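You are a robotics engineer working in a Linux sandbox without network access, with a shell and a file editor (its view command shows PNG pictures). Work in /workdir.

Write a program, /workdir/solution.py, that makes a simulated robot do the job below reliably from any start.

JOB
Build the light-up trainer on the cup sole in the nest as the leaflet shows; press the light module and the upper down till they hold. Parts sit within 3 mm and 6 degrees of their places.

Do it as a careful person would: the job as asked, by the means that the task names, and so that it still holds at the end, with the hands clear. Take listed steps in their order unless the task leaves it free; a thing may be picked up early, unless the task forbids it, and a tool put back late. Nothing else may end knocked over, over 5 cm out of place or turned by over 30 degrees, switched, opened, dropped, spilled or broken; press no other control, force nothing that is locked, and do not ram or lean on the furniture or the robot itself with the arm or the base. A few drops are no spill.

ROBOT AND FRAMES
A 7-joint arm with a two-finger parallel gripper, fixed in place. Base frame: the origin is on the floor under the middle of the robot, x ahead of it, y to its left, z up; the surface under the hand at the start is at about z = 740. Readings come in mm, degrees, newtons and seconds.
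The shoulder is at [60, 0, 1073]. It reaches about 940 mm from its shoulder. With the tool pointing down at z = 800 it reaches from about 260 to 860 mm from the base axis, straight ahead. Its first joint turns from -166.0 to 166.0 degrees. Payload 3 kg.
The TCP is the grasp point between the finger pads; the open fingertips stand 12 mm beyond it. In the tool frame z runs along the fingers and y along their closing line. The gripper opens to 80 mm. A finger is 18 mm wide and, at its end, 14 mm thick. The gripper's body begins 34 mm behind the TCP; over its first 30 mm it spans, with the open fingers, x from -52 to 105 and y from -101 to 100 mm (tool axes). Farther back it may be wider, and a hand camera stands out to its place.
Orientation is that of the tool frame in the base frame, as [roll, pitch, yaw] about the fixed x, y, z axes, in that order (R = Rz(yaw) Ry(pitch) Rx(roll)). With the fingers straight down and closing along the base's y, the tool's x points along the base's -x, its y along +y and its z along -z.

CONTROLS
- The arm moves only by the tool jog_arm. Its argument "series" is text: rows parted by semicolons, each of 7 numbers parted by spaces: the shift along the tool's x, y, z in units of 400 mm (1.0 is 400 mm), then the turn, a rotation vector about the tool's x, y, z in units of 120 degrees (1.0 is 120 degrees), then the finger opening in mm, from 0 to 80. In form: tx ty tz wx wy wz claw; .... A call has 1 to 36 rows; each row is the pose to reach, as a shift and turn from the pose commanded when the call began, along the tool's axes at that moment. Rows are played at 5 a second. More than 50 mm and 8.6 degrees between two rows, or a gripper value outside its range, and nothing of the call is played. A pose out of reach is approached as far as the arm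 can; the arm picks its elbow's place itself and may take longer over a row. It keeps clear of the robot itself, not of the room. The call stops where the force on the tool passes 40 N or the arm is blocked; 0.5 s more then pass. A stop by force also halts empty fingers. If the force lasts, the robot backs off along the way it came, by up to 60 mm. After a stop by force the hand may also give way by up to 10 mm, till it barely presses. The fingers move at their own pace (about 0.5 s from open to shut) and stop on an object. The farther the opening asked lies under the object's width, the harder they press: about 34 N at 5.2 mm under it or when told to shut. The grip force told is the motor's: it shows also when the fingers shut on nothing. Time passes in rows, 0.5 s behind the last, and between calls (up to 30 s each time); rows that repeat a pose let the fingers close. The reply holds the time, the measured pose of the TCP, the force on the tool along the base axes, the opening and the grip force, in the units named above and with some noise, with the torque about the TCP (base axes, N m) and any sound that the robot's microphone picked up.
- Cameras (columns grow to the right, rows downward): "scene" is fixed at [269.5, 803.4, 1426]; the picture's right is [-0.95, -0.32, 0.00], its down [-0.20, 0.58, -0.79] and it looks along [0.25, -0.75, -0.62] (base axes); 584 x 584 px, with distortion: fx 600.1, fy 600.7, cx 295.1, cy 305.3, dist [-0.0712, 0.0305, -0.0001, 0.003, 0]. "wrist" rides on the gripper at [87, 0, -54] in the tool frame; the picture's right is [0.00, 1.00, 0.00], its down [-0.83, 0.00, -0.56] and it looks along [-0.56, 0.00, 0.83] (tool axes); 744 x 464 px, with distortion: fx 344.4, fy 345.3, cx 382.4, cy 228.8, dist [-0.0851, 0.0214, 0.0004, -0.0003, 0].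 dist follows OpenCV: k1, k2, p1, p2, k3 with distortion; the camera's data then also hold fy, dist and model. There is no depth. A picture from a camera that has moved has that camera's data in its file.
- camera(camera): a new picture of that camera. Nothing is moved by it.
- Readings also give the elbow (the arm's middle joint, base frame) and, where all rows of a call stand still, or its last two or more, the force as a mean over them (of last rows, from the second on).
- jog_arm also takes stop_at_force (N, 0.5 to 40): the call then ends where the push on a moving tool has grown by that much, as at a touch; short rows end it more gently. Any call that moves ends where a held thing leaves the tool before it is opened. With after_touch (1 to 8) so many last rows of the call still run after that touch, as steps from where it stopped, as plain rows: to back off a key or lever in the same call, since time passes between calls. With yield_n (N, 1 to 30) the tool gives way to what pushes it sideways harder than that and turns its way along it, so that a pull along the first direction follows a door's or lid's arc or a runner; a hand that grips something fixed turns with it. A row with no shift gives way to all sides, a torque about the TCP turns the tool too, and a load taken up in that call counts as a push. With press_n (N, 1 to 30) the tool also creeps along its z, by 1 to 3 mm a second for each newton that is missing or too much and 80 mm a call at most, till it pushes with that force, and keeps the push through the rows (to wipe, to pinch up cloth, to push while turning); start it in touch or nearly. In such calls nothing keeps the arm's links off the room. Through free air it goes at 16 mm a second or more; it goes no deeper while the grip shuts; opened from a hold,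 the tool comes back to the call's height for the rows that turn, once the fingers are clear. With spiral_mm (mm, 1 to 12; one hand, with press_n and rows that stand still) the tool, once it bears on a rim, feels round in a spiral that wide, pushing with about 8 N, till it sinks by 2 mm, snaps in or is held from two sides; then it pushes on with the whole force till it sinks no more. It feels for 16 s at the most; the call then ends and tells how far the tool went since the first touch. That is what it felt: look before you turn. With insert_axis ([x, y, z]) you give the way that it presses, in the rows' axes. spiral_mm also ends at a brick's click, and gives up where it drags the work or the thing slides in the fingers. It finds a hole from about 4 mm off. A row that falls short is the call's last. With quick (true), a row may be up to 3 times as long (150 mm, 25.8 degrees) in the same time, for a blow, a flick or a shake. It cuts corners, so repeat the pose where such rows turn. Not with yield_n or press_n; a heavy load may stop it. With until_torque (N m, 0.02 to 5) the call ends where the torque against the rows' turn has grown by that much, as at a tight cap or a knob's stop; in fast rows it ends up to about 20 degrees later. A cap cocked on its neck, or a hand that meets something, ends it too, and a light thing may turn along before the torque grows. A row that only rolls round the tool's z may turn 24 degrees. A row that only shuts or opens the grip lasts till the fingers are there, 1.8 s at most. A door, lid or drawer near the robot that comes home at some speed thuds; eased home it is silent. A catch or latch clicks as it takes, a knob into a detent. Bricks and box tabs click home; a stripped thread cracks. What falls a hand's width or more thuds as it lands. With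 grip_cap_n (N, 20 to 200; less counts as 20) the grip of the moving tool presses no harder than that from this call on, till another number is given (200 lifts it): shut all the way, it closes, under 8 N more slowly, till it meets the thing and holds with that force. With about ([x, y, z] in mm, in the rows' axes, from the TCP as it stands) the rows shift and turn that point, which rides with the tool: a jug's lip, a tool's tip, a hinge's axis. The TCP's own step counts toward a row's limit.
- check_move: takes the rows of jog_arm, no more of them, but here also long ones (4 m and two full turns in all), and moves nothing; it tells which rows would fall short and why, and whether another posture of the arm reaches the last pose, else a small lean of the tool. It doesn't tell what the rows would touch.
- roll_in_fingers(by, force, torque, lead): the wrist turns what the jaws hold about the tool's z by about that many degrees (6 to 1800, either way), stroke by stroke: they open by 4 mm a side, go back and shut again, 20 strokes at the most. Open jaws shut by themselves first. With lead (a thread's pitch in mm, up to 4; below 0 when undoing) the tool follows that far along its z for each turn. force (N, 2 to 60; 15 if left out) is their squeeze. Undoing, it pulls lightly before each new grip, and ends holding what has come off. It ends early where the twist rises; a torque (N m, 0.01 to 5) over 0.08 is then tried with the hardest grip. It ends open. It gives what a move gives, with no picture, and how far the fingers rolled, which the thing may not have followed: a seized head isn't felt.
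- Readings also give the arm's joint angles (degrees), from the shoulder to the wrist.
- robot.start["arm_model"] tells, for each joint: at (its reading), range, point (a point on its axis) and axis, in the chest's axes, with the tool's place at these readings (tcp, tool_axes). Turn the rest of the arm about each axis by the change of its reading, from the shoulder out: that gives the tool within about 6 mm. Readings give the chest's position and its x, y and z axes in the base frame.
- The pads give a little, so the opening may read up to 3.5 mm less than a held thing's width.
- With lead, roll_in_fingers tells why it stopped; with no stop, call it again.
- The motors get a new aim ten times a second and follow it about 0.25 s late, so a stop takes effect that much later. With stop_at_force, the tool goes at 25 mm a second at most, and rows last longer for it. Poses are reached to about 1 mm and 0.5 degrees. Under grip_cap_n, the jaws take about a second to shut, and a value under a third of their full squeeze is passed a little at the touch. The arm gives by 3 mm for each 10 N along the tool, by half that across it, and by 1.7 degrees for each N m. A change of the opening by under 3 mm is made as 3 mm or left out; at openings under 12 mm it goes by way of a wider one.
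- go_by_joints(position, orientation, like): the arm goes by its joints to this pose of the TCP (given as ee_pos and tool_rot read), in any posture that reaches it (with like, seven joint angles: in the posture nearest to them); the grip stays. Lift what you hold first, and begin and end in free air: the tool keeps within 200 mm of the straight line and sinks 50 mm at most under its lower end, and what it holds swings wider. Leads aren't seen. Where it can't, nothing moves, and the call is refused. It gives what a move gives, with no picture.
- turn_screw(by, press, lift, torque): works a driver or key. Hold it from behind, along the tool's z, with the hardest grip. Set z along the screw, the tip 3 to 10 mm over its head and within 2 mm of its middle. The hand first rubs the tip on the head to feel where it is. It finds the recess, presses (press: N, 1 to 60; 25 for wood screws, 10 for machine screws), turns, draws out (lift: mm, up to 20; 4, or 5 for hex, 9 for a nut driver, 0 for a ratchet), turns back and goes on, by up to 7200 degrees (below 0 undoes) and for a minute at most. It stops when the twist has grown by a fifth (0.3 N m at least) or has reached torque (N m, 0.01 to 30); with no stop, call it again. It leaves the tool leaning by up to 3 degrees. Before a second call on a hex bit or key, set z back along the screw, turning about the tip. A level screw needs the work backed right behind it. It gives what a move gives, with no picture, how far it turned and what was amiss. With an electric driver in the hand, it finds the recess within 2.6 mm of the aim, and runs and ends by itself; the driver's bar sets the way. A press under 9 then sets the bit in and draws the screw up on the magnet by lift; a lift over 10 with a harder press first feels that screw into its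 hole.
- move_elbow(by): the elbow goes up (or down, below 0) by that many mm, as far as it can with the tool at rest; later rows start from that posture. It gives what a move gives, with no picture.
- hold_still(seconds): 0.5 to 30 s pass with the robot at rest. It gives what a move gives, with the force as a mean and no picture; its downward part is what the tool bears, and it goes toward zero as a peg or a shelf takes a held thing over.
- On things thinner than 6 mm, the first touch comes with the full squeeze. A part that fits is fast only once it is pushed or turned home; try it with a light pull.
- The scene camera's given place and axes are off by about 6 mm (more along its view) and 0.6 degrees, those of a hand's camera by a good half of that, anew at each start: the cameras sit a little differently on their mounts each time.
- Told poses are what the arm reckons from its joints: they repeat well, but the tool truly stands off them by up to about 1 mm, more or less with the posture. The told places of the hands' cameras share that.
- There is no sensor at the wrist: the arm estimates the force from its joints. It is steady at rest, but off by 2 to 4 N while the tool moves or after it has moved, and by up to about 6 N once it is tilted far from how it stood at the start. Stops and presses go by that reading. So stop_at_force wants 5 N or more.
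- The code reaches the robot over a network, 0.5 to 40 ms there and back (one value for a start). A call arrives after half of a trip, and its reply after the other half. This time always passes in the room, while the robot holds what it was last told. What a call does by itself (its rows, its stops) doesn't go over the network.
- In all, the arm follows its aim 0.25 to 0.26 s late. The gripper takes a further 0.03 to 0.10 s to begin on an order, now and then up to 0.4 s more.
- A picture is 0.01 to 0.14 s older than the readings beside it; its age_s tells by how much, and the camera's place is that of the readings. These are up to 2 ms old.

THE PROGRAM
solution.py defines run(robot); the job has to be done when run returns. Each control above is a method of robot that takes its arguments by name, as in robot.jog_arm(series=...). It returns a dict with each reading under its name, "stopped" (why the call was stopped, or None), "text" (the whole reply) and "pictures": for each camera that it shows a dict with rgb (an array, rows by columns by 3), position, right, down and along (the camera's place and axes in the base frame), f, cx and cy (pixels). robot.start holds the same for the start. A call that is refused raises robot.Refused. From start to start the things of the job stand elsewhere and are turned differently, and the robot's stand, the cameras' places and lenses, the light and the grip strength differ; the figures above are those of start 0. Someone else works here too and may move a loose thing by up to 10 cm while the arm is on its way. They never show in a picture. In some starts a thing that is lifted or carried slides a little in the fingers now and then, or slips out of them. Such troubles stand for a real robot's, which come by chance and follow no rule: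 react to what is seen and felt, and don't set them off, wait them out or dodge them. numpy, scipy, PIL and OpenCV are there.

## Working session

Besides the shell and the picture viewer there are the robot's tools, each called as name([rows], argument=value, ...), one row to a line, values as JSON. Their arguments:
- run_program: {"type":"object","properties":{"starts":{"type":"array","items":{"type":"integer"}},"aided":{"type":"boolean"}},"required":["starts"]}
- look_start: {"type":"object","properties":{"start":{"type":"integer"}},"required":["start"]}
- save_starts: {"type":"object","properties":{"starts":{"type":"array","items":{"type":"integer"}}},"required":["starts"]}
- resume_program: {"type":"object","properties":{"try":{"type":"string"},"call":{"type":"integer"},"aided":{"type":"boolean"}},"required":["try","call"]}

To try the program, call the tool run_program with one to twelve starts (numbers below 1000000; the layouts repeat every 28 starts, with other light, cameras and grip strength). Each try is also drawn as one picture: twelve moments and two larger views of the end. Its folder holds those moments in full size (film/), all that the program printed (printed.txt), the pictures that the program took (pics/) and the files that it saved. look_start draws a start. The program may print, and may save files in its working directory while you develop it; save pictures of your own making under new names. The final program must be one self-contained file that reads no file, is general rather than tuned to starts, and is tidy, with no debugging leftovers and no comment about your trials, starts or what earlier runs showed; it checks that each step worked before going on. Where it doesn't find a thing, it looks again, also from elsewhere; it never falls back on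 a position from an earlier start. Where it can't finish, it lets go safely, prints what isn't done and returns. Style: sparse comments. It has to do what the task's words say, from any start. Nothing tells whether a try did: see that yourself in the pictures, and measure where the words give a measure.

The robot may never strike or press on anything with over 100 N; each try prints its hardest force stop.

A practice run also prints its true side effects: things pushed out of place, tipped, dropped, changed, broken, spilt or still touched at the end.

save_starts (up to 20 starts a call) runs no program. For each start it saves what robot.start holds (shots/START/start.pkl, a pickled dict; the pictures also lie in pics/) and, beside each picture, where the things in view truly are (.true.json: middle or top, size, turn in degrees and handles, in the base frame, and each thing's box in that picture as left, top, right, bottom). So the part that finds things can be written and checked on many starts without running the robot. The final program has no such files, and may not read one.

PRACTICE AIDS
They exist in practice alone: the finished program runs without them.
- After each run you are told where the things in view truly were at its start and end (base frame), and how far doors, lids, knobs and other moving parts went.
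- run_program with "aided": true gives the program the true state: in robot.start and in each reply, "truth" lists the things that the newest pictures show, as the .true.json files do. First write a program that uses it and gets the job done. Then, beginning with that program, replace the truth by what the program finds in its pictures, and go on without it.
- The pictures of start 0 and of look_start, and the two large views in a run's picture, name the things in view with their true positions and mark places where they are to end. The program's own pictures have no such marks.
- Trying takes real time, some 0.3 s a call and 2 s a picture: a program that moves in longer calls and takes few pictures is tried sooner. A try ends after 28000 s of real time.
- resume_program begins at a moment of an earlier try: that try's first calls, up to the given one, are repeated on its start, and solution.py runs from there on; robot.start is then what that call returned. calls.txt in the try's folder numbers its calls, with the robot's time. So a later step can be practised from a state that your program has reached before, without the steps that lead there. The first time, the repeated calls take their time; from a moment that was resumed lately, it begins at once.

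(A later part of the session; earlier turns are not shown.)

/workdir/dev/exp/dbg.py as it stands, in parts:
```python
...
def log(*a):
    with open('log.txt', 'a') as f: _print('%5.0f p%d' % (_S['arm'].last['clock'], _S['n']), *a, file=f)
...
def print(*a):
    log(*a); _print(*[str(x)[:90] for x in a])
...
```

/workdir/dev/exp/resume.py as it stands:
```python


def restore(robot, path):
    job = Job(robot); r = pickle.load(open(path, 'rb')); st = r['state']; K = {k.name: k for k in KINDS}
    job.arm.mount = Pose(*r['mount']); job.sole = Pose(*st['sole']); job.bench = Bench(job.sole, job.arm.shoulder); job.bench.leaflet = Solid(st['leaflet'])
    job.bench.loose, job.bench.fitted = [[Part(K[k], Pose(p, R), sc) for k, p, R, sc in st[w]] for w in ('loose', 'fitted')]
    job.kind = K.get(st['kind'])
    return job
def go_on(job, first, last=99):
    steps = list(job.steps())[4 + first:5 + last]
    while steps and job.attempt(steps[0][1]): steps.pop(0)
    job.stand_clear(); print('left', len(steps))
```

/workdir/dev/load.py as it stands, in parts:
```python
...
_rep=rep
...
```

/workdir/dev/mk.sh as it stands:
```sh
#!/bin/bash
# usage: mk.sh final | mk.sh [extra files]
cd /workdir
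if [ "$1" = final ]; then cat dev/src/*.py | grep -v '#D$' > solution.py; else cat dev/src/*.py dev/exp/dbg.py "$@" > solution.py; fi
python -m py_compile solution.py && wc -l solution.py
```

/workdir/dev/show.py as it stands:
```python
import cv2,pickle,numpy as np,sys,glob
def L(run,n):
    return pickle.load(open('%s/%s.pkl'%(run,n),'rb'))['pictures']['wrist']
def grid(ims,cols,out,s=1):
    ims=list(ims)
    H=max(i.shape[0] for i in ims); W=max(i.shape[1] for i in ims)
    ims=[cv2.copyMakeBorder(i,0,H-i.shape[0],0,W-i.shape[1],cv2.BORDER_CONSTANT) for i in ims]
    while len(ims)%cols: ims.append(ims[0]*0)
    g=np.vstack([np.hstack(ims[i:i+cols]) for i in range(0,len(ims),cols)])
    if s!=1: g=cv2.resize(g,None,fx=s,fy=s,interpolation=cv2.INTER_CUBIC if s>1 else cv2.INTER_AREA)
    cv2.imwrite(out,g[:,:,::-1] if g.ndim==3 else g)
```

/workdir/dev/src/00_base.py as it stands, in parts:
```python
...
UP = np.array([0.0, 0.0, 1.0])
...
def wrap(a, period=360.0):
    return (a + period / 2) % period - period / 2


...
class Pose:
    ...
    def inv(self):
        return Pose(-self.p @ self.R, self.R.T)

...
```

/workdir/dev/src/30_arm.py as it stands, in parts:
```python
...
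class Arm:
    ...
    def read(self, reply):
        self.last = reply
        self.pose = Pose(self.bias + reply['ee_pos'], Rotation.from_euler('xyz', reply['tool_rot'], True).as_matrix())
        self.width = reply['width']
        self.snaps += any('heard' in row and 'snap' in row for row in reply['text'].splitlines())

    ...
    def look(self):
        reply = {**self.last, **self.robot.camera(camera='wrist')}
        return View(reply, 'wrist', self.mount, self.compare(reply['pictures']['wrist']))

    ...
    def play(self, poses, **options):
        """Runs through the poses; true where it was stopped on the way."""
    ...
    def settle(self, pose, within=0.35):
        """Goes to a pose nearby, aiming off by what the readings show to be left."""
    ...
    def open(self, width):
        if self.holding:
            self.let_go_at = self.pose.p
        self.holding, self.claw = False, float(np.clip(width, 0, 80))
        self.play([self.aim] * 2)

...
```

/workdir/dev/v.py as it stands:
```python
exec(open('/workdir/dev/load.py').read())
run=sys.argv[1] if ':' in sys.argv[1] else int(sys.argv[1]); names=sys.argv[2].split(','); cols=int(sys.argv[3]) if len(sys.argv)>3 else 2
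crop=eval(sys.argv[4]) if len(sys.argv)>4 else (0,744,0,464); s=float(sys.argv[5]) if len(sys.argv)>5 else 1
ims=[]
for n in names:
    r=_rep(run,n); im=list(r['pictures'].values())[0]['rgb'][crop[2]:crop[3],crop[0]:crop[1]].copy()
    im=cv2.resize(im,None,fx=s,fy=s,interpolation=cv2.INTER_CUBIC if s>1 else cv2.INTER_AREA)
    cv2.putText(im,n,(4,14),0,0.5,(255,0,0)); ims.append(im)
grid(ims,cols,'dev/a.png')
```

```bash
cd /workdir && grep -v 'strays\|track\|gripped\|calibr\|nest\|leaflet\|hover\|survey' runs/060_start416/log.txt | cut -c1-230
```

```text
  435 p1 examine light module [((529.7 337.5 755.0 | 180.0 0.0 169.1), 0.9)]
  440 p2 examine light module [((529.6 338.2 755.0 | 180.0 0.0 169.3), 0.93)]
  440 p2 shift light module [ 35. 574. 759.  45.  20. -20.] [ 35. 518. 761. 135. -35. -35.] (136.7 -99.8 -2.9 | 180.0 28.0 -53.9) 16
  447 p3 last look light module (-0.1 1.4 0.0 | 0.0 0.0 0.6) [1.   0.78 1.  ] opening 44.2
  477 p5 examine light module [((484.9 296.3 751.0 | 90.0 0.0 78.0), 0.86)]
  481 p6 examine light module [((499.3 293.3 751.0 | -90.0 0.0 78.0), 0.92), ((280.0 184.5 755.0 | 180.0 0.0 134.0), 0.56)]
  486 p7   side (484.7 296.4 751.0 | 90.0 0.0 78.0)
  486 p7 shift light module [ 33. 531. 760. 135.  20.  20.] [ 34. 465. 763. 104. -47. -12.] (147.7 -145.6 -2.3 | 180.0 28.0 34.1) 16
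  491 p8 last look light module (-0.6 0.0 -1.5 | 0.0 -0.4 -0.0) [0.76 1.   1.  ] opening 44.0
  514 p10 examine light module [((448.6 254.4 740.0 | 0.0 0.0 46.1), 0.99)]
  517 p11 last look light module (0.3 -0.2 0.0 | 0.0 0.0 0.1) [0.81 1.   1.  ] opening 44.0
  546 p13 lower [0. 0.] [-0.49 -0.12  0.97] tip 5.11
  547 p13   release 2.1 [-1.1, -0.3, 0.1]
  555 p13 felt [-29.    0.    8.4] 0.0 1.91
  556 p13 press 12 [-29.49   0.5   10.11] 0
  558 p13 press 22 [-29.34   0.06   9.21] 1
  567 p14 sits light module (-1.9 0.7 0.0 | 0.0 0.0 0.5) 0.99 0.81 [('light', -31, -1, 1, -179, 0), ('cup s', -1, 1, 4, 1, 0)]
  572 p15 examine arch support [((720.9 343.9 740.0 | 0.0 0.0 126.7), 0.92)]
  576 p16 last look arch support (-1.2 0.4 0.0 | 0.0 0.0 -0.3) [0.98 1.   0.99] opening 34.0
  604 p18 lower [0. 0.] [0.21 0.13 4.17] tip 8.7
  606 p18   pressed [ 0.06  0.69 -1.43] tip 3.1
  607 p18   release -0.9 [-0.6, 0.1, 2.1]
  615 p18 felt [9.  0.  8.4] 0.0 0.3
  619 p19 sits arch support (-0.4 -0.7 0.0 | 0.0 0.0 -0.7) 1.0 1.0 [('arch ', 8, -1, 0, 0, 0), ('cup s', 0, -1, 4, 1, 0)]
  621 p19 left 0
```

```bash
cd /workdir && dev/mk.sh
```

```text
1907 solution.py
```

run_program(starts=[500,501,502,503,504,505,506,507,508,509,510,511], aided=true)

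```text
start 500: the program ran to its end; ended at 828 s after 554 calls; force stops 0; side effects: none; picture: runs/061_start500/film.png
truly, at the start (base frame, mm): heel pod middle [489.0, 362.0, 747.0], turned -176.0 degrees; heel pod middle [605.0, 607.0, 747.0], turned 46.0 degrees; heel pod middle [672.0, 486.0, 747.0], turned 171.0 degrees; forefoot pod middle [365.0, 343.0, 747.0], turned -76.0 degrees; forefoot pod middle [716.0, 97.0, 747.0], turned -18.0 degrees; light bar middle [658.0, 242.0, 747.0], turned 143.0 degrees; light bar middle [593.0, 258.0, 747.0], turned 41.0 degrees; arch support middle [719.0, 344.0, 747.0], turned -53.0 degrees; toe pad middle [808.0, 396.0, 748.0], turned -167.0 degrees; midsole middle [121.0, 608.0, 744.0], turned -122.0 degrees; light module middle [466.0, 281.0, 747.0], turned 154.0 degrees; lasted upper middle [446.0, 764.0, 774.0], turned 134.0 degrees; cup sole middle [505.0, 500.0, 766.0], turned -45.0 degrees
truly, at the end (base frame, mm): lasted upper middle [505.0, 501.0, 836.0], turned -45.0 degrees; cup sole middle [505.0, 500.0, 766.0], turned -45.0 degrees; leaflet middle [727.0, 727.0, 873.0], turned -45.0 degrees
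The trainer is built.

start 501: the program ran to its end; ended at 892 s after 599 calls; force stops 0; side effects: none; picture: runs/061_start501/film.png
truly, at the start (base frame, mm): heel pod middle [849.0, 92.0, 747.0], turned 77.0 degrees; heel pod middle [807.0, 30.0, 747.0], turned 67.0 degrees; heel pod middle [842.0, -182.0, 747.0], turned -172.0 degrees; forefoot pod middle [547.0, 66.0, 747.0], turned -131.0 degrees; forefoot pod middle [662.0, -101.0, 747.0], turned -106.0 degrees; light bar middle [802.0, 198.0, 747.0], turned -162.0 degrees; light bar middle [603.0, -125.0, 747.0], turned 161.0 degrees; arch support middle [540.0, -222.0, 747.0], turned -148.0 degrees; toe pad middle [777.0, -63.0, 748.0], turned 84.0 degrees; midsole middle [465.0, 381.0, 744.0], turned -48.0 degrees; light module middle [559.0, -77.0, 747.0], turned -127.0 degrees; lasted upper middle [747.0, 396.0, 774.0], turned -60.0 degrees; cup sole middle [661.0, 97.0, 766.0], turned -90.0 degrees
truly, at the end (base frame, mm): lasted upper middle [661.0, 98.0, 836.0], turned -90.0 degrees; cup sole middle [661.0, 97.0, 766.0], turned -90.0 degrees; leaflet middle [979.0, 100.0, 873.0], turned -90.0 degrees
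Trouble: the part left the fingers
Trouble: the part left the fingers
Trouble: the arch support is not where it was seen
Trouble: the part left the fingers
The trainer is built.

start 502: the program ran to its end; ended at 851 s after 570 calls; force stops 0; side effects: none; picture: runs/061_start502/film.png
truly, at the start (base frame, mm): heel pod middle [699.0, 371.0, 747.0], turned 147.0 degrees; heel pod middle [350.0, 315.0, 747.0], turned 52.0 degrees; heel pod middle [715.0, 257.0, 747.0], turned -117.0 degrees; forefoot pod middle [609.0, 289.0, 747.0], turned -124.0 degrees; forefoot pod middle [651.0, 262.0, 747.0], turned 133.0 degrees; light bar middle [775.0, 393.0, 747.0], turned -51.0 degrees; light bar middle [548.0, 562.0, 747.0], turned -78.0 degrees; arch support middle [664.0, 470.0, 747.0], turned -91.0 degrees; toe pad middle [820.0, 255.0, 748.0], turned -136.0 degrees; midsole middle [252.0, 565.0, 744.0], turned -173.0 degrees; light module middle [540.0, 229.0, 747.0], turned -30.0 degrees; lasted upper middle [396.0, 693.0, 774.0], turned -48.0 degrees; cup sole middle [505.0, 429.0, 766.0], turned -45.0 degrees
truly, at the end (base frame, mm): lasted upper middle [505.0, 430.0, 836.0], turned -45.0 degrees; cup sole middle [506.0, 429.0, 766.0], turned -45.0 degrees; leaflet middle [739.0, 644.0, 873.0], turned -46.0 degrees
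Trouble: the part left the fingers
The trainer is built.

start 503: the program ran to its end; ended at 867 s after 564 calls; force stops 0; side effects: none; picture: runs/061_start503/film.png
truly, at the start (base frame, mm): heel pod middle [675.0, 503.0, 747.0], turned 100.0 degrees; heel pod middle [574.0, 378.0, 747.0], turned -180.0 degrees; heel pod middle [652.0, 161.0, 747.0], turned -139.0 degrees; forefoot pod middle [281.0, 498.0, 747.0], turned -29.0 degrees; forefoot pod middle [336.0, 437.0, 747.0], turned -134.0 degrees; light bar middle [554.0, 694.0, 747.0], turned 103.0 degrees; light bar middle [626.0, 340.0, 747.0], turned -127.0 degrees; arch support middle [723.0, 462.0, 747.0], turned -84.0 degrees; toe pad middle [409.0, 475.0, 748.0], turned 14.0 degrees; midsole middle [170.0, 573.0, 744.0], turned -144.0 degrees; light module middle [441.0, 247.0, 747.0], turned -63.0 degrees; lasted upper middle [342.0, 798.0, 774.0], turned -35.0 degrees
truly, at the end (base frame, mm): lasted upper middle [469.0, 536.0, 836.0], turned -45.0 degrees; cup sole middle [470.0, 536.0, 766.0], turned -45.0 degrees; leaflet middle [692.0, 763.0, 873.0], turned -45.0 degrees
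Trouble: the arch support is not where it was seen
The trainer is built.

start 504: the program ran to its end; ended at 779 s after 526 calls; force stops 0; side effects: none; picture: runs/061_start504/film.png
truly, at the start (base frame, mm): heel pod middle [715.0, -16.0, 747.0], turned -103.0 degrees; heel pod middle [791.0, -176.0, 747.0], turned 96.0 degrees; heel pod middle [521.0, -209.0, 747.0], turned 139.0 degrees; forefoot pod middle [468.0, -222.0, 747.0], turned -56.0 degrees; forefoot pod middle [645.0, -246.0, 747.0], turned -31.0 degrees; light bar middle [589.0, -125.0, 747.0], turned 85.0 degrees; light bar middle [489.0, -314.0, 747.0], turned -155.0 degrees; arch support middle [769.0, -222.0, 747.0], turned -67.0 degrees; toe pad middle [741.0, 45.0, 748.0], turned 159.0 degrees; midsole middle [471.0, 299.0, 744.0], turned 91.0 degrees; light module middle [481.0, 123.0, 747.0], turned 67.0 degrees; lasted upper middle [675.0, 349.0, 774.0], turned 114.0 degrees; cup sole middle [611.0, 47.0, 766.0], turned -90.0 degrees; leaflet middle [932.0, 23.0, 873.0], turned -90.0 degrees
truly, at the end (base frame, mm): lasted upper middle [611.0, 48.0, 836.0], turned -90.0 degrees; cup sole middle [611.0, 47.0, 766.0], turned -90.0 degrees; leaflet middle [932.0, 23.0, 873.0], turned -90.0 degrees
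The trainer is built.

start 505: the program ran to its end; ended at 1009 s after 710 calls; force stops 0; side effects: none; picture: runs/061_start505/film.png
truly, at the start (base frame, mm): heel pod middle [584.0, 587.0, 747.0], turned -174.0 degrees; heel pod middle [597.0, 372.0, 747.0], turned 144.0 degrees; heel pod middle [431.0, 391.0, 747.0], turned -7.0 degrees; forefoot pod middle [477.0, 623.0, 747.0], turned -59.0 degrees; forefoot pod middle [640.0, 293.0, 747.0], turned 76.0 degrees; light bar middle [409.0, 345.0, 747.0], turned 162.0 degrees; light bar middle [597.0, 158.0, 747.0], turned -170.0 degrees; arch support middle [652.0, 508.0, 747.0], turned -173.0 degrees; toe pad middle [746.0, 433.0, 748.0], turned 11.0 degrees; midsole middle [235.0, 435.0, 744.0], turned 156.0 degrees; light module middle [516.0, 289.0, 747.0], turned -69.0 degrees; lasted upper middle [299.0, 783.0, 774.0], turned 159.0 degrees
truly, at the end (base frame, mm): lasted upper middle [469.0, 466.0, 836.0], turned -45.0 degrees; cup sole middle [469.0, 465.0, 766.0], turned -45.0 degrees; leaflet middle [692.0, 692.0, 873.0], turned -45.0 degrees
Trouble: the lasted upper does not go in
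The trainer is built.

start 506: the program ran to its end; ended at 936 s after 626 calls; force stops 0; side effects: none; picture: runs/061_start506/film.png
truly, at the start (base frame, mm): heel pod middle [438.0, 263.0, 747.0], turned 116.0 degrees; heel pod middle [771.0, 217.0, 747.0], turned -154.0 degrees; heel pod middle [718.0, 314.0, 747.0], turned 145.0 degrees; forefoot pod middle [700.0, 360.0, 747.0], turned 128.0 degrees; forefoot pod middle [663.0, 150.0, 747.0], turned -36.0 degrees; light bar middle [506.0, 165.0, 747.0], turned -37.0 degrees; light bar middle [604.0, 148.0, 747.0], turned 104.0 degrees; arch support middle [812.0, 348.0, 747.0], turned 97.0 degrees; toe pad middle [820.0, 84.0, 748.0], turned -103.0 degrees; midsole middle [396.0, 741.0, 744.0], turned -120.0 degrees; light module middle [649.0, 277.0, 747.0], turned -166.0 degrees; lasted upper middle [620.0, 528.0, 774.0], turned 116.0 degrees; cup sole middle [540.0, 394.0, 766.0], turned -45.0 degrees
truly, at the end (base frame, mm): lasted upper middle [540.0, 395.0, 836.0], turned -45.0 degrees; cup sole middle [540.0, 394.0, 766.0], turned -45.0 degrees; leaflet middle [763.0, 621.0, 873.0], turned -45.0 degrees
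Trouble: the part left the fingers
Trouble: the part left the fingers
The trainer is built.

start 507: the program ran to its end; ended at 750 s after 512 calls; force stops 0; side effects: none; picture: runs/061_start507/film.png
truly, at the start (base frame, mm): heel pod middle [826.0, -256.0, 747.0], turned -33.0 degrees; heel pod middle [452.0, 39.0, 747.0], turned -115.0 degrees; heel pod middle [765.0, -264.0, 747.0], turned 73.0 degrees; forefoot pod middle [475.0, 134.0, 747.0], turned 78.0 degrees; forefoot pod middle [746.0, 48.0, 747.0], turned 25.0 degrees; light bar middle [416.0, -356.0, 747.0], turned -146.0 degrees; light bar middle [739.0, -210.0, 747.0], turned 105.0 degrees; arch support middle [526.0, -229.0, 747.0], turned 73.0 degrees; toe pad middle [677.0, -219.0, 748.0], turned -67.0 degrees; midsole middle [533.0, 383.0, 744.0], turned 18.0 degrees; light module middle [693.0, -157.0, 747.0], turned 69.0 degrees; lasted upper middle [828.0, 422.0, 774.0], turned 149.0 degrees; cup sole middle [611.0, 47.0, 766.0], turned -90.0 degrees
truly, at the end (base frame, mm): lasted upper middle [611.0, 47.0, 836.0], turned -90.0 degrees; cup sole middle [611.0, 47.0, 766.0], turned -90.0 degrees; leaflet middle [921.0, 58.0, 873.0], turned -89.0 degrees
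Trouble: the heel pod is not where it was seen
The trainer is built.

start 508: the program ran to its end; ended at 770 s after 516 calls; force stops 0; side effects: none; picture: runs/061_start508/film.png
truly, at the start (base frame, mm): heel pod middle [264.0, 656.0, 747.0], turned 64.0 degrees; heel pod middle [431.0, 628.0, 747.0], turned 8.0 degrees; heel pod middle [267.0, 407.0, 747.0], turned 119.0 degrees; forefoot pod middle [213.0, 490.0, 747.0], turned -166.0 degrees; forefoot pod middle [239.0, 537.0, 747.0], turned -94.0 degrees; light bar middle [202.0, 779.0, 747.0], turned -16.0 degrees; light bar middle [84.0, 695.0, 747.0], turned -116.0 degrees; arch support middle [340.0, 650.0, 747.0], turned 33.0 degrees; toe pad middle [-43.0, 753.0, 748.0], turned -106.0 degrees; midsole middle [40.0, 433.0, 744.0], turned -12.0 degrees; light module middle [315.0, 379.0, 747.0], turned 20.0 degrees; lasted upper middle [-335.0, 560.0, 774.0], turned -151.0 degrees; side ring middle [661.0, 549.0, 750.0], turned -2.0 degrees
truly, at the end (base frame, mm): lasted upper middle [53.0, 611.0, 836.0], turned 0.0 degrees; cup sole middle [54.0, 611.0, 766.0], turned 0.0 degrees; leaflet middle [48.0, 915.0, 873.0], turned 3.0 degrees
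The trainer is built.

start 509: the program ran to its end; ended at 773 s after 538 calls; force stops 0; side effects: none; picture: runs/061_start509/film.png
truly, at the start (base frame, mm): heel pod middle [323.0, -265.0, 747.0], turned 163.0 degrees; heel pod middle [573.0, -458.0, 747.0], turned 50.0 degrees; heel pod middle [418.0, -301.0, 747.0], turned 129.0 degrees; forefoot pod middle [365.0, -344.0, 747.0], turned -127.0 degrees; forefoot pod middle [326.0, -486.0, 747.0], turned 40.0 degrees; light bar middle [490.0, -526.0, 747.0], turned -145.0 degrees; light bar middle [312.0, -321.0, 747.0], turned 175.0 degrees; arch support middle [366.0, -766.0, 747.0], turned 131.0 degrees; toe pad middle [358.0, -587.0, 748.0], turned 73.0 degrees; midsole middle [693.0, -106.0, 744.0], turned 63.0 degrees; light module middle [431.0, -613.0, 747.0], turned 4.0 degrees; lasted upper middle [875.0, -332.0, 774.0], turned 142.0 degrees; cup sole middle [465.0, -399.0, 766.0], turned -135.0 degrees
truly, at the end (base frame, mm): lasted upper middle [465.0, -399.0, 836.0], turned -135.0 degrees; cup sole middle [465.0, -399.0, 766.0], turned -135.0 degrees; leaflet middle [682.0, -596.0, 873.0], turned -133.0 degrees
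Trouble: the heel pod is not where it was seen
The trainer is built.

start 510: the program ran to its end; ended at 744 s after 494 calls; force stops 0; side effects: none; picture: runs/061_start510/film.png
truly, at the start (base frame, mm): heel pod middle [463.0, 185.0, 747.0], turned -92.0 degrees; heel pod middle [675.0, 314.0, 747.0], turned -18.0 degrees; heel pod middle [467.0, 426.0, 747.0], turned -52.0 degrees; forefoot pod middle [532.0, 382.0, 747.0], turned -61.0 degrees; forefoot pod middle [507.0, 587.0, 747.0], turned 70.0 degrees; light bar middle [477.0, 268.0, 747.0], turned 62.0 degrees; light bar middle [232.0, 577.0, 747.0], turned 141.0 degrees; arch support middle [543.0, 453.0, 747.0], turned 68.0 degrees; toe pad middle [463.0, 644.0, 748.0], turned 170.0 degrees; midsole middle [133.0, 612.0, 744.0], turned 55.0 degrees; light module middle [575.0, 301.0, 747.0], turned 13.0 degrees; lasted upper middle [332.0, 783.0, 771.0], turned 141.0 degrees; cup sole middle [364.0, 571.0, 766.0], turned -45.0 degrees
truly, at the end (base frame, mm): lasted upper middle [363.0, 571.0, 836.0], turned -45.0 degrees; cup sole middle [364.0, 571.0, 766.0], turned -45.0 degrees; leaflet middle [553.0, 819.0, 873.0], turned -48.0 degrees
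The trainer is built.

start 511: the program ran to its end; ended at 829 s after 571 calls; force stops 0; side effects: none; picture: runs/061_start511/film.png
truly, at the start (base frame, mm): heel pod middle [598.0, 463.0, 747.0], turned -68.0 degrees; heel pod middle [658.0, 281.0, 747.0], turned -157.0 degrees; heel pod middle [861.0, 263.0, 747.0], turned 144.0 degrees; forefoot pod middle [551.0, 228.0, 747.0], turned 53.0 degrees; forefoot pod middle [691.0, 413.0, 747.0], turned -86.0 degrees; light bar middle [460.0, 121.0, 747.0], turned 123.0 degrees; light bar middle [725.0, 444.0, 747.0], turned 143.0 degrees; arch support middle [675.0, 190.0, 747.0], turned -105.0 degrees; toe pad middle [812.0, 308.0, 748.0], turned -53.0 degrees; midsole middle [295.0, 364.0, 744.0], turned 98.0 degrees; light module middle [639.0, 94.0, 747.0], turned 78.0 degrees; lasted upper middle [340.0, 733.0, 774.0], turned -1.0 degrees; side ring middle [926.0, -79.0, 750.0], turned -47.0 degrees
truly, at the end (base frame, mm): lasted upper middle [541.0, 394.0, 836.0], turned -45.0 degrees; cup sole middle [541.0, 394.0, 766.0], turned -45.0 degrees; leaflet middle [756.0, 624.0, 873.0], turned -45.0 degrees
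Trouble: the part left the fingers
The trainer is built.
```

```bash
cd /workdir && awk '/sits midsole/{f=1} f' runs/061_start505/log.txt | grep -v 'strays\|survey' | cut -c1-210 | head -60
```

```text
  772 p86 sits midsole (-0.1 0.0 0.0 | 0.0 0.0 -0.2) 0.65 1.0 [('midso', 1, 1, 12, 0, 0), ('cup s', 1, 0, 4, 0, 0)]
  779 p87 examine lasted upper [((278.6 728.4 780.5 | 96.0 -5.4 158.8), 0.98)]
  783 p88 examine lasted upper [((278.7 728.6 780.5 | 96.0 -5.4 158.6), 0.93)]
  783 p88   refined (278.6 728.8 780.5 | 95.6 -5.6 158.6)
  783 p88 slide (70.5 11.9 21.7 | -80.3 2.6 165.2) [[78.0, 792.0, 80.0], [80.0, 788.0, 78.0], [81.0, 785.0, 77.0], [82.0, 782.0, 75.0], [84.0, 780.0, 74.0], [85.0, 778.0, 72.0], [85.0, 758.0, 72.0], [85.0, 738.
  788 p89 last look lasted upper (0.0 0.0 0.0 | 0.0 0.0 0.0) [1.   0.36 0.  ] opening 68.0
  794 p90 gripped 46.6 held (0.4 0.0 -0.2 | 0.0 0.0 0.0) seen (4.2 0.0 2.9 | -0.0 -13.7 0.0) 0.17 N 37.0
  808 p91 examine lasted upper [((176.0 610.4 780.5 | 96.0 -5.4 156.1), 0.99)]
  811 p92 examine lasted upper [((175.9 610.5 780.5 | 96.0 -5.4 155.7), 0.87)]
  811 p92   refined (175.9 610.9 780.0 | 95.2 -5.9 155.9)
  811 p92 shift lasted upper [ 72. 723. 763. 174.   8.  17.] [ 80. 616. 858.  70. -67.  25.] (-292.0 20.0 1.2 | -173.8 17.1 113.5) 16
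  818 p93 last look lasted upper (-0.1 0.0 0.3 | -0.0 -0.2 0.0) [0.96 0.96 0.55] opening 79.0
  826 p94 gripped 60.9 held (0.4 0.0 0.1 | 0.0 0.0 0.0) seen (0.1 -0.0 -0.8 | -0.0 1.6 -0.0) 0.53 N 30.1
  846 p95 examine lasted upper [((210.9 651.7 740.0 | 0.0 0.0 57.9), 0.96)]
  848 p96 last look lasted upper (0.2 -0.7 0.0 | 0.0 0.0 -0.3) [0.98 1.   0.6 ] opening 79.0
  854 p97 gripped 60.9 held (-0.1 0.0 -0.4 | 0.0 0.0 0.0) seen (-0.2 0.0 -0.8 | -0.0 1.3 -0.0) 0.5 N 29.8
  862 p98 hover lasted upper slide [-0. -0. -0.] -0.1 0.41 60.9 30.3
  869 p98 lower [0. 0.] [0.11 0.02 8.59] tip 126.14
  872 p98 lower [1.2 0. ] [1.31 0.25 8.69] tip 126.24
  877 p98 lower [0.6 1. ] [0.6  0.8  8.59] tip 126.14
  883 p98 lower [-0.6  1. ] [-0.47  1.14  9.09] tip 126.64
  889 p98 lower [-1.2  0. ] [-0.88  0.15  8.79] tip 126.34
  893 p98 lower [-0.6 -1. ] [-0.72 -0.98  8.89] tip 126.44
  898 p98 lower [ 0.6 -1. ] [ 0.41 -0.97  8.89] tip 126.44
  903 p98 lower [0. 0.] [0.26 0.02 8.89] tip 126.44
  912 p98 lower [ 1.9 -1.1] [ 1.41 -1.24  9.09] tip 126.64
  918 p98 lower [1.9 1.1] [1.65 1.31 9.09] tip 126.64
  926 p98 lower [0.  2.2] [0.08 2.42 9.49] tip 127.05
  935 p98 lower [-1.9  1.1] [-1.25  1.63  9.59] tip 127.15
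  942 p98 lower [-1.9 -1.1] [-1.5  -0.78  9.49] tip 127.04
  952 p98 lower [ 0.  -2.2] [ 0.35 -1.75  9.59] tip 127.14
  954 p98 Trouble: the lasted upper does not go in
  954 p98   at (-63.2 -0.9 141.1 | -179.0 -0.2 -90.7) 60.7 None [('laste', -1, 1, 105, 0, 0), ('cup s', 1, 0, 4, 0, 0)]
  969 p99 examine lasted upper [((270.2 366.3 740.0 | 0.0 0.0 -29.8), 0.97)]
  972 p100 last look lasted upper (-0.6 -0.4 0.0 | 0.0 0.0 -0.2) [0.98 1.   0.58] opening 79.0
  978 p101 gripped 60.9 held (-0.4 0.0 -0.4 | 0.0 0.0 0.0) seen (-0.5 -0.0 -1.3 | 0.0 0.7 -0.0) 0.42 N 29.9
  983 p102 hover lasted upper slide [-0.    0.    0.06] -0.1 0.4 60.9 29.1
  989 p102 lower [0. 0.] [0.11 0.33 3.5 ] tip 121.04
  991 p102   pressed [ 0.47 -0.02  2.6 ] tip 120.14
 1001 p102 felt [-50.    0.  131.4] -0.47 2.51
 1002 p102 press 12 [-50.94   1.23 133.24] 0
 1004 p102 press 22 [-50.76   1.75 131.74] 1
 1008 p103 sits lasted upper (0.4 -0.3 0.0 | 0.0 0.0 0.2) 0.81 0.93 [('laste', 0, 1, 74, 0, 0), ('cup s', 1, 0, 4, 0, 0)]
 1009 p103 The trainer is built.
```

```bash
cd /workdir && python dev/v.py 61:505 p97,p98,p101,p102 2; cat > /tmp/o.py <<'EOF'
exec(open('/workdir/dev/load.py').read())
for n in (96,97,98,100,101,102):
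    r=_rep('61:505','p%d'%n); sole=Pose(*r['state']['sole']); T=Pose(r['ee_pos'],Rotation.from_euler('xyz',r['tool_rot'],True).as_matrix())
    print(n,sole.inv@T,r['joint angles'],[(t['name'],sole.inv(t['centre']).round(1),round(wrap(t['yaw']-sole.yaw),1),t['tilt']) for t in r['truth'] if t['name'] in('lasted upper','cup sole')])
EOF
python /tmp/o.py; grep -h -A1 'hover lasted' runs/0{46,56,58,61}*/log.txt | grep 'lower' | awk '{print $(NF-2)}' | tr -d ']' | sort -n | tr '\n' ' '
```

```text
96 (-297.9 -117.0 137.6 | 179.8 0.0 13.7) [72.4, 23.2, 6.8, 114.0, -3.8, 43.2, -66.4] [('lasted upper', array([-313.9,  -54.1,   36.1]), np.float64(103.8), 0), ('cup sole', array([ 0.7, -0.2,  4.1]), np.float64(0.8), 0)]
97 (-297.8 -117.5 92.1 | 179.7 0.1 13.7) [72.2, 28.1, 6.9, 114.2, -4.8, 38.3, -65.8] [('lasted upper', array([-313.9,  -55.5,   36.1]), np.float64(103.8), 0), ('cup sole', array([ 0.7, -0.2,  4.1]), np.float64(0.8), 0)]
98 (-64.3 1.0 160.8 | 179.8 -0.2 -89.7) [66.8, 24.3, -13.2, 108.8, 7.6, 47.8, 5.1] [('lasted upper', array([ -0.7,   1.2, 105.1]), np.float64(0.8), 0), ('cup sole', array([ 0.7, -0.2,  4.1]), np.float64(0.8), 0)]
100 (-128.5 -229.6 137.2 | -179.8 -0.2 -74.1) [68.3, -2.3, 0.5, 151.1, -0.2, 31.4, 8.9] [('lasted upper', array([ -67. , -210.4,   36.1]), np.float64(16.8), 0), ('cup sole', array([ 1.4, -0.9,  4.1]), np.float64(0.8), 0)]
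101 (-128.4 -229.4 91.8 | -179.9 -0.2 -74.1) [67.8, 5.2, 1.0, 151.3, -0.3, 23.8, 8.9] [('lasted upper', array([ -67.7, -211.2,   36.1]), np.float64(15.8), 0), ('cup sole', array([ 1.4, -0.9,  4.1]), np.float64(0.8), 0)]
102 (-63.9 -0.4 161.5 | -179.9 -0.1 -90.1) [61.1, 23.6, -7.0, 109.2, 3.7, 47.6, 8.1] [('lasted upper', array([ -0. ,   0.5, 106.1]), np.float64(-0.2), 0), ('cup sole', array([ 1.4, -0.9,  4.1]), np.float64(0.8), 0)]
  0.99 1.45 1.53 1.53 1.58 1.62 1.66 1.71 1.78 1.83 1.83 1.85 1.88 1.95 1.97 1.97 1.97 1.99 2.05 2.06 2.06 2.07 2.09 2.18 2.24 2.26 2.32 2.33 2.33 2.34 2.36 2.38 2.59 2.67 2.86 2.89 3.02 3.16 8.59 
```

View /workdir/dev/a.png

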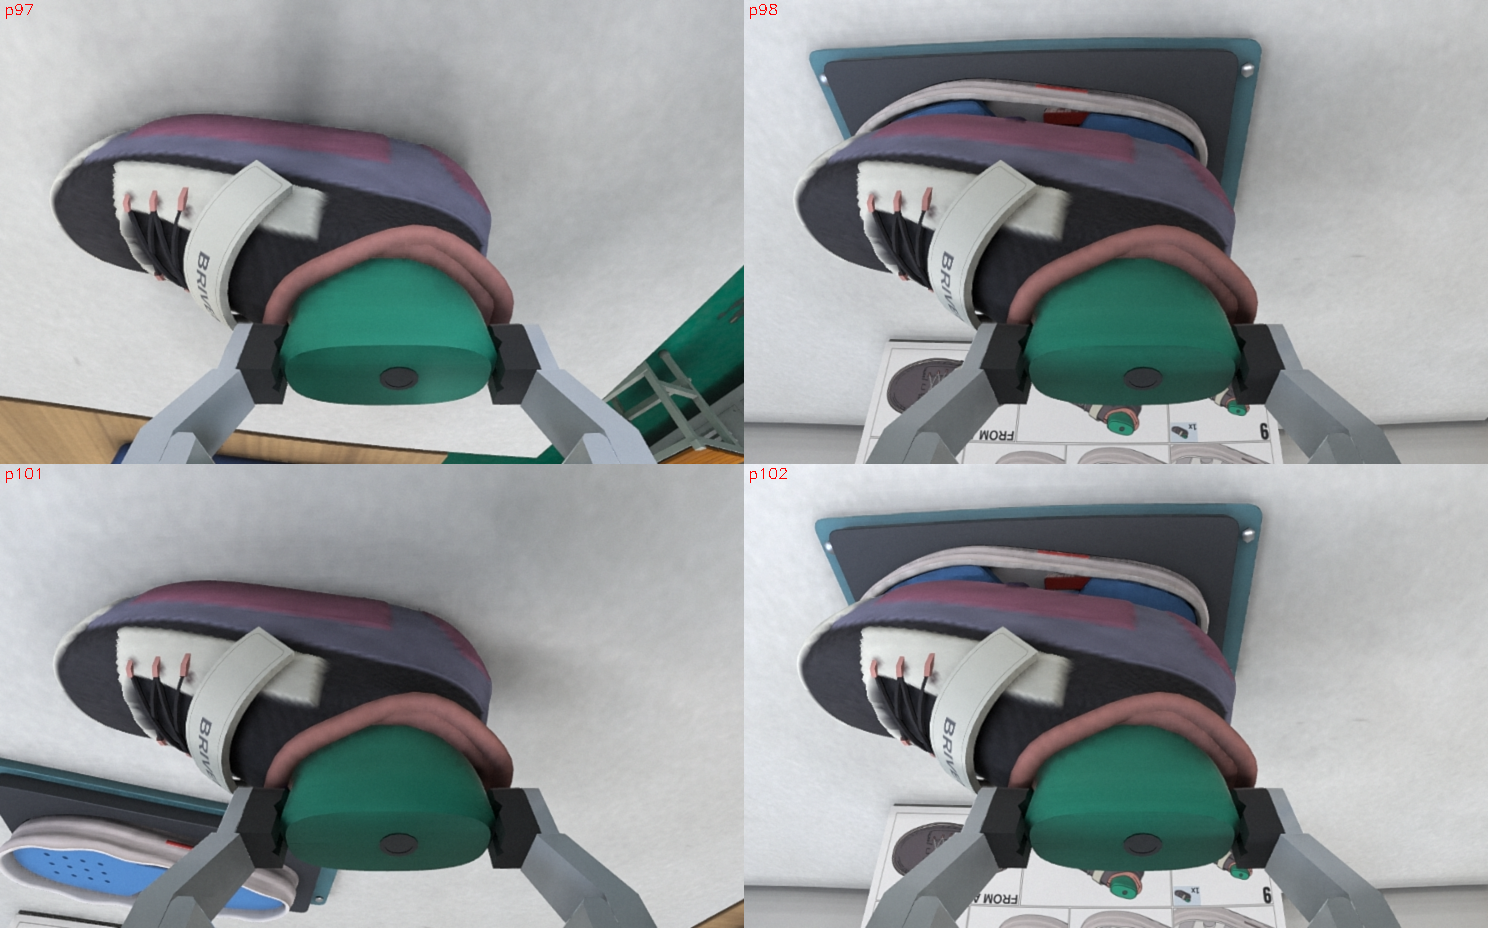

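```bash
cd /workdir && N=$(grep camera runs/061_start505/calls.txt | sed -n 98p | cut -d' ' -f1); echo $N; sed -n "$N,$((N+14))p" runs/061_start505/calls.txt | cut -c1-150
cat > dev/exp/x.py <<'EOF'
def run(robot):
    job = restore(robot, '/workdir/runs/061_start505/p98.pkl'); arm = job.arm
    arm.claw = 54.0; arm.holding = True
    r = pickle.load(open('/workdir/runs/061_start505/p98.pkl', 'rb'))
    start = arm.pose
    log('start', job.sole.inv @ arm.pose, arm.last['ft_force'], arm.last['torque'])
    arm.settle(start - 21 * UP)
    for k in range(12):
        stopped = arm.play([arm.aim - UP, arm.aim - UP, arm.aim - UP])
        log(k, job.sole.inv @ arm.pose, arm.last['ft_force'], arm.last['torque'])
        if arm.last['ft_force'][2] > 12: break
    arm.look()
EOF
dev/mk.sh dev/exp/resume.py dev/exp/x.py
```

```text
587
587 862.1 s camera
588 863.4 s jog_arm
589 864.5 s jog_arm
590 865.7 s jog_arm
591 866.8 s jog_arm
592 867.9 s jog_arm
593 869.2 s jog_arm
594 870.1 s jog_arm
595 871.0 s jog_arm
596 872.4 s jog_arm
597 873.3 s jog_arm
598 874.2 s jog_arm
599 875.3 s jog_arm
600 876.7 s jog_arm
601 877.6 s jog_arm
1931 solution.py
```

resume_program(try="061_start505", call=587, aided=true)

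```text
start 505: the program ran to its end; ended at 880 s after 17 calls; force stops 0; side effects: lt upper is still touched; picture: runs/062_start505/film.png
truly, at the start (base frame, mm): heel pod middle [584.0, 587.0, 747.0], turned -174.0 degrees; heel pod middle [597.0, 372.0, 747.0], turned 144.0 degrees; heel pod middle [431.0, 391.0, 747.0], turned -7.0 degrees; forefoot pod middle [477.0, 623.0, 747.0], turned -59.0 degrees; forefoot pod middle [640.0, 293.0, 747.0], turned 76.0 degrees; light bar middle [409.0, 345.0, 747.0], turned 162.0 degrees; light bar middle [597.0, 158.0, 747.0], turned -170.0 degrees; arch support middle [652.0, 508.0, 747.0], turned -173.0 degrees; toe pad middle [746.0, 433.0, 748.0], turned 11.0 degrees; midsole middle [235.0, 435.0, 744.0], turned 156.0 degrees; light module middle [516.0, 289.0, 747.0], turned -69.0 degrees; lasted upper middle [299.0, 783.0, 774.0], turned 159.0 degrees
truly, at the end (base frame, mm): midsole middle [469.0, 466.0, 774.0], turned -45.0 degrees; lasted upper middle [470.0, 467.0, 837.0], turned -45.0 degrees; cup sole middle [470.0, 465.0, 766.0], turned -45.0 degrees; leaflet middle [692.0, 692.0, 873.0], turned -45.0 degrees
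```

```bash
cd /workdir && cat runs/062_start505/log.txt | cut -c1-160
```

```text
  862 p0 start (-64.1 0.7 160.8 | 179.8 -0.2 -89.7) [1.6, 2.0, -3.4] [-0.02, 0.39, -0.08]
  870 p0 0 (-63.7 0.2 138.9 | 179.7 -0.1 -89.6) [1.4, -1.0, -1.4] [0.12, 0.35, -0.14]
  871 p0 1 (-63.7 0.6 138.9 | 179.6 -0.2 -89.6) [1.0, -3.0, 0.5] [0.23, 0.4, -0.17]
  872 p0 2 (-63.9 0.6 138.9 | 179.7 -0.3 -89.6) [2.6, -4.2, 2.8] [0.03, 0.53, -0.14]
  874 p0 3 (-63.7 0.7 138.7 | 179.6 -0.3 -89.5) [1.7, -5.8, 3.9] [0.21, 0.49, -0.16]
  875 p0 4 (-64.1 0.7 138.2 | 180.0 -0.1 -89.5) [1.0, -2.8, 5.4] [-0.1, 0.2, -0.11]
  876 p0 5 (-63.9 0.6 138.1 | 179.9 -0.1 -89.5) [0.7, -3.1, 6.5] [-0.04, 0.21, -0.09]
  877 p0 6 (-63.8 0.7 138.1 | 179.9 -0.1 -89.4) [0.2, -3.3, 8.3] [-0.09, 0.23, -0.09]
  878 p0 7 (-63.9 0.8 138.0 | 180.0 -0.1 -89.4) [-0.2, -3.6, 10.2] [-0.12, 0.22, -0.06]
  879 p0 8 (-63.9 0.9 137.8 | -179.9 -0.1 -89.4) [-0.6, -4.0, 12.0] [-0.16, 0.19, -0.07]
  880 p0 9 (-64.1 1.1 137.7 | -179.8 0.0 -89.4) [-1.1, -4.3, 13.8] [-0.23, 0.13, -0.08]
```

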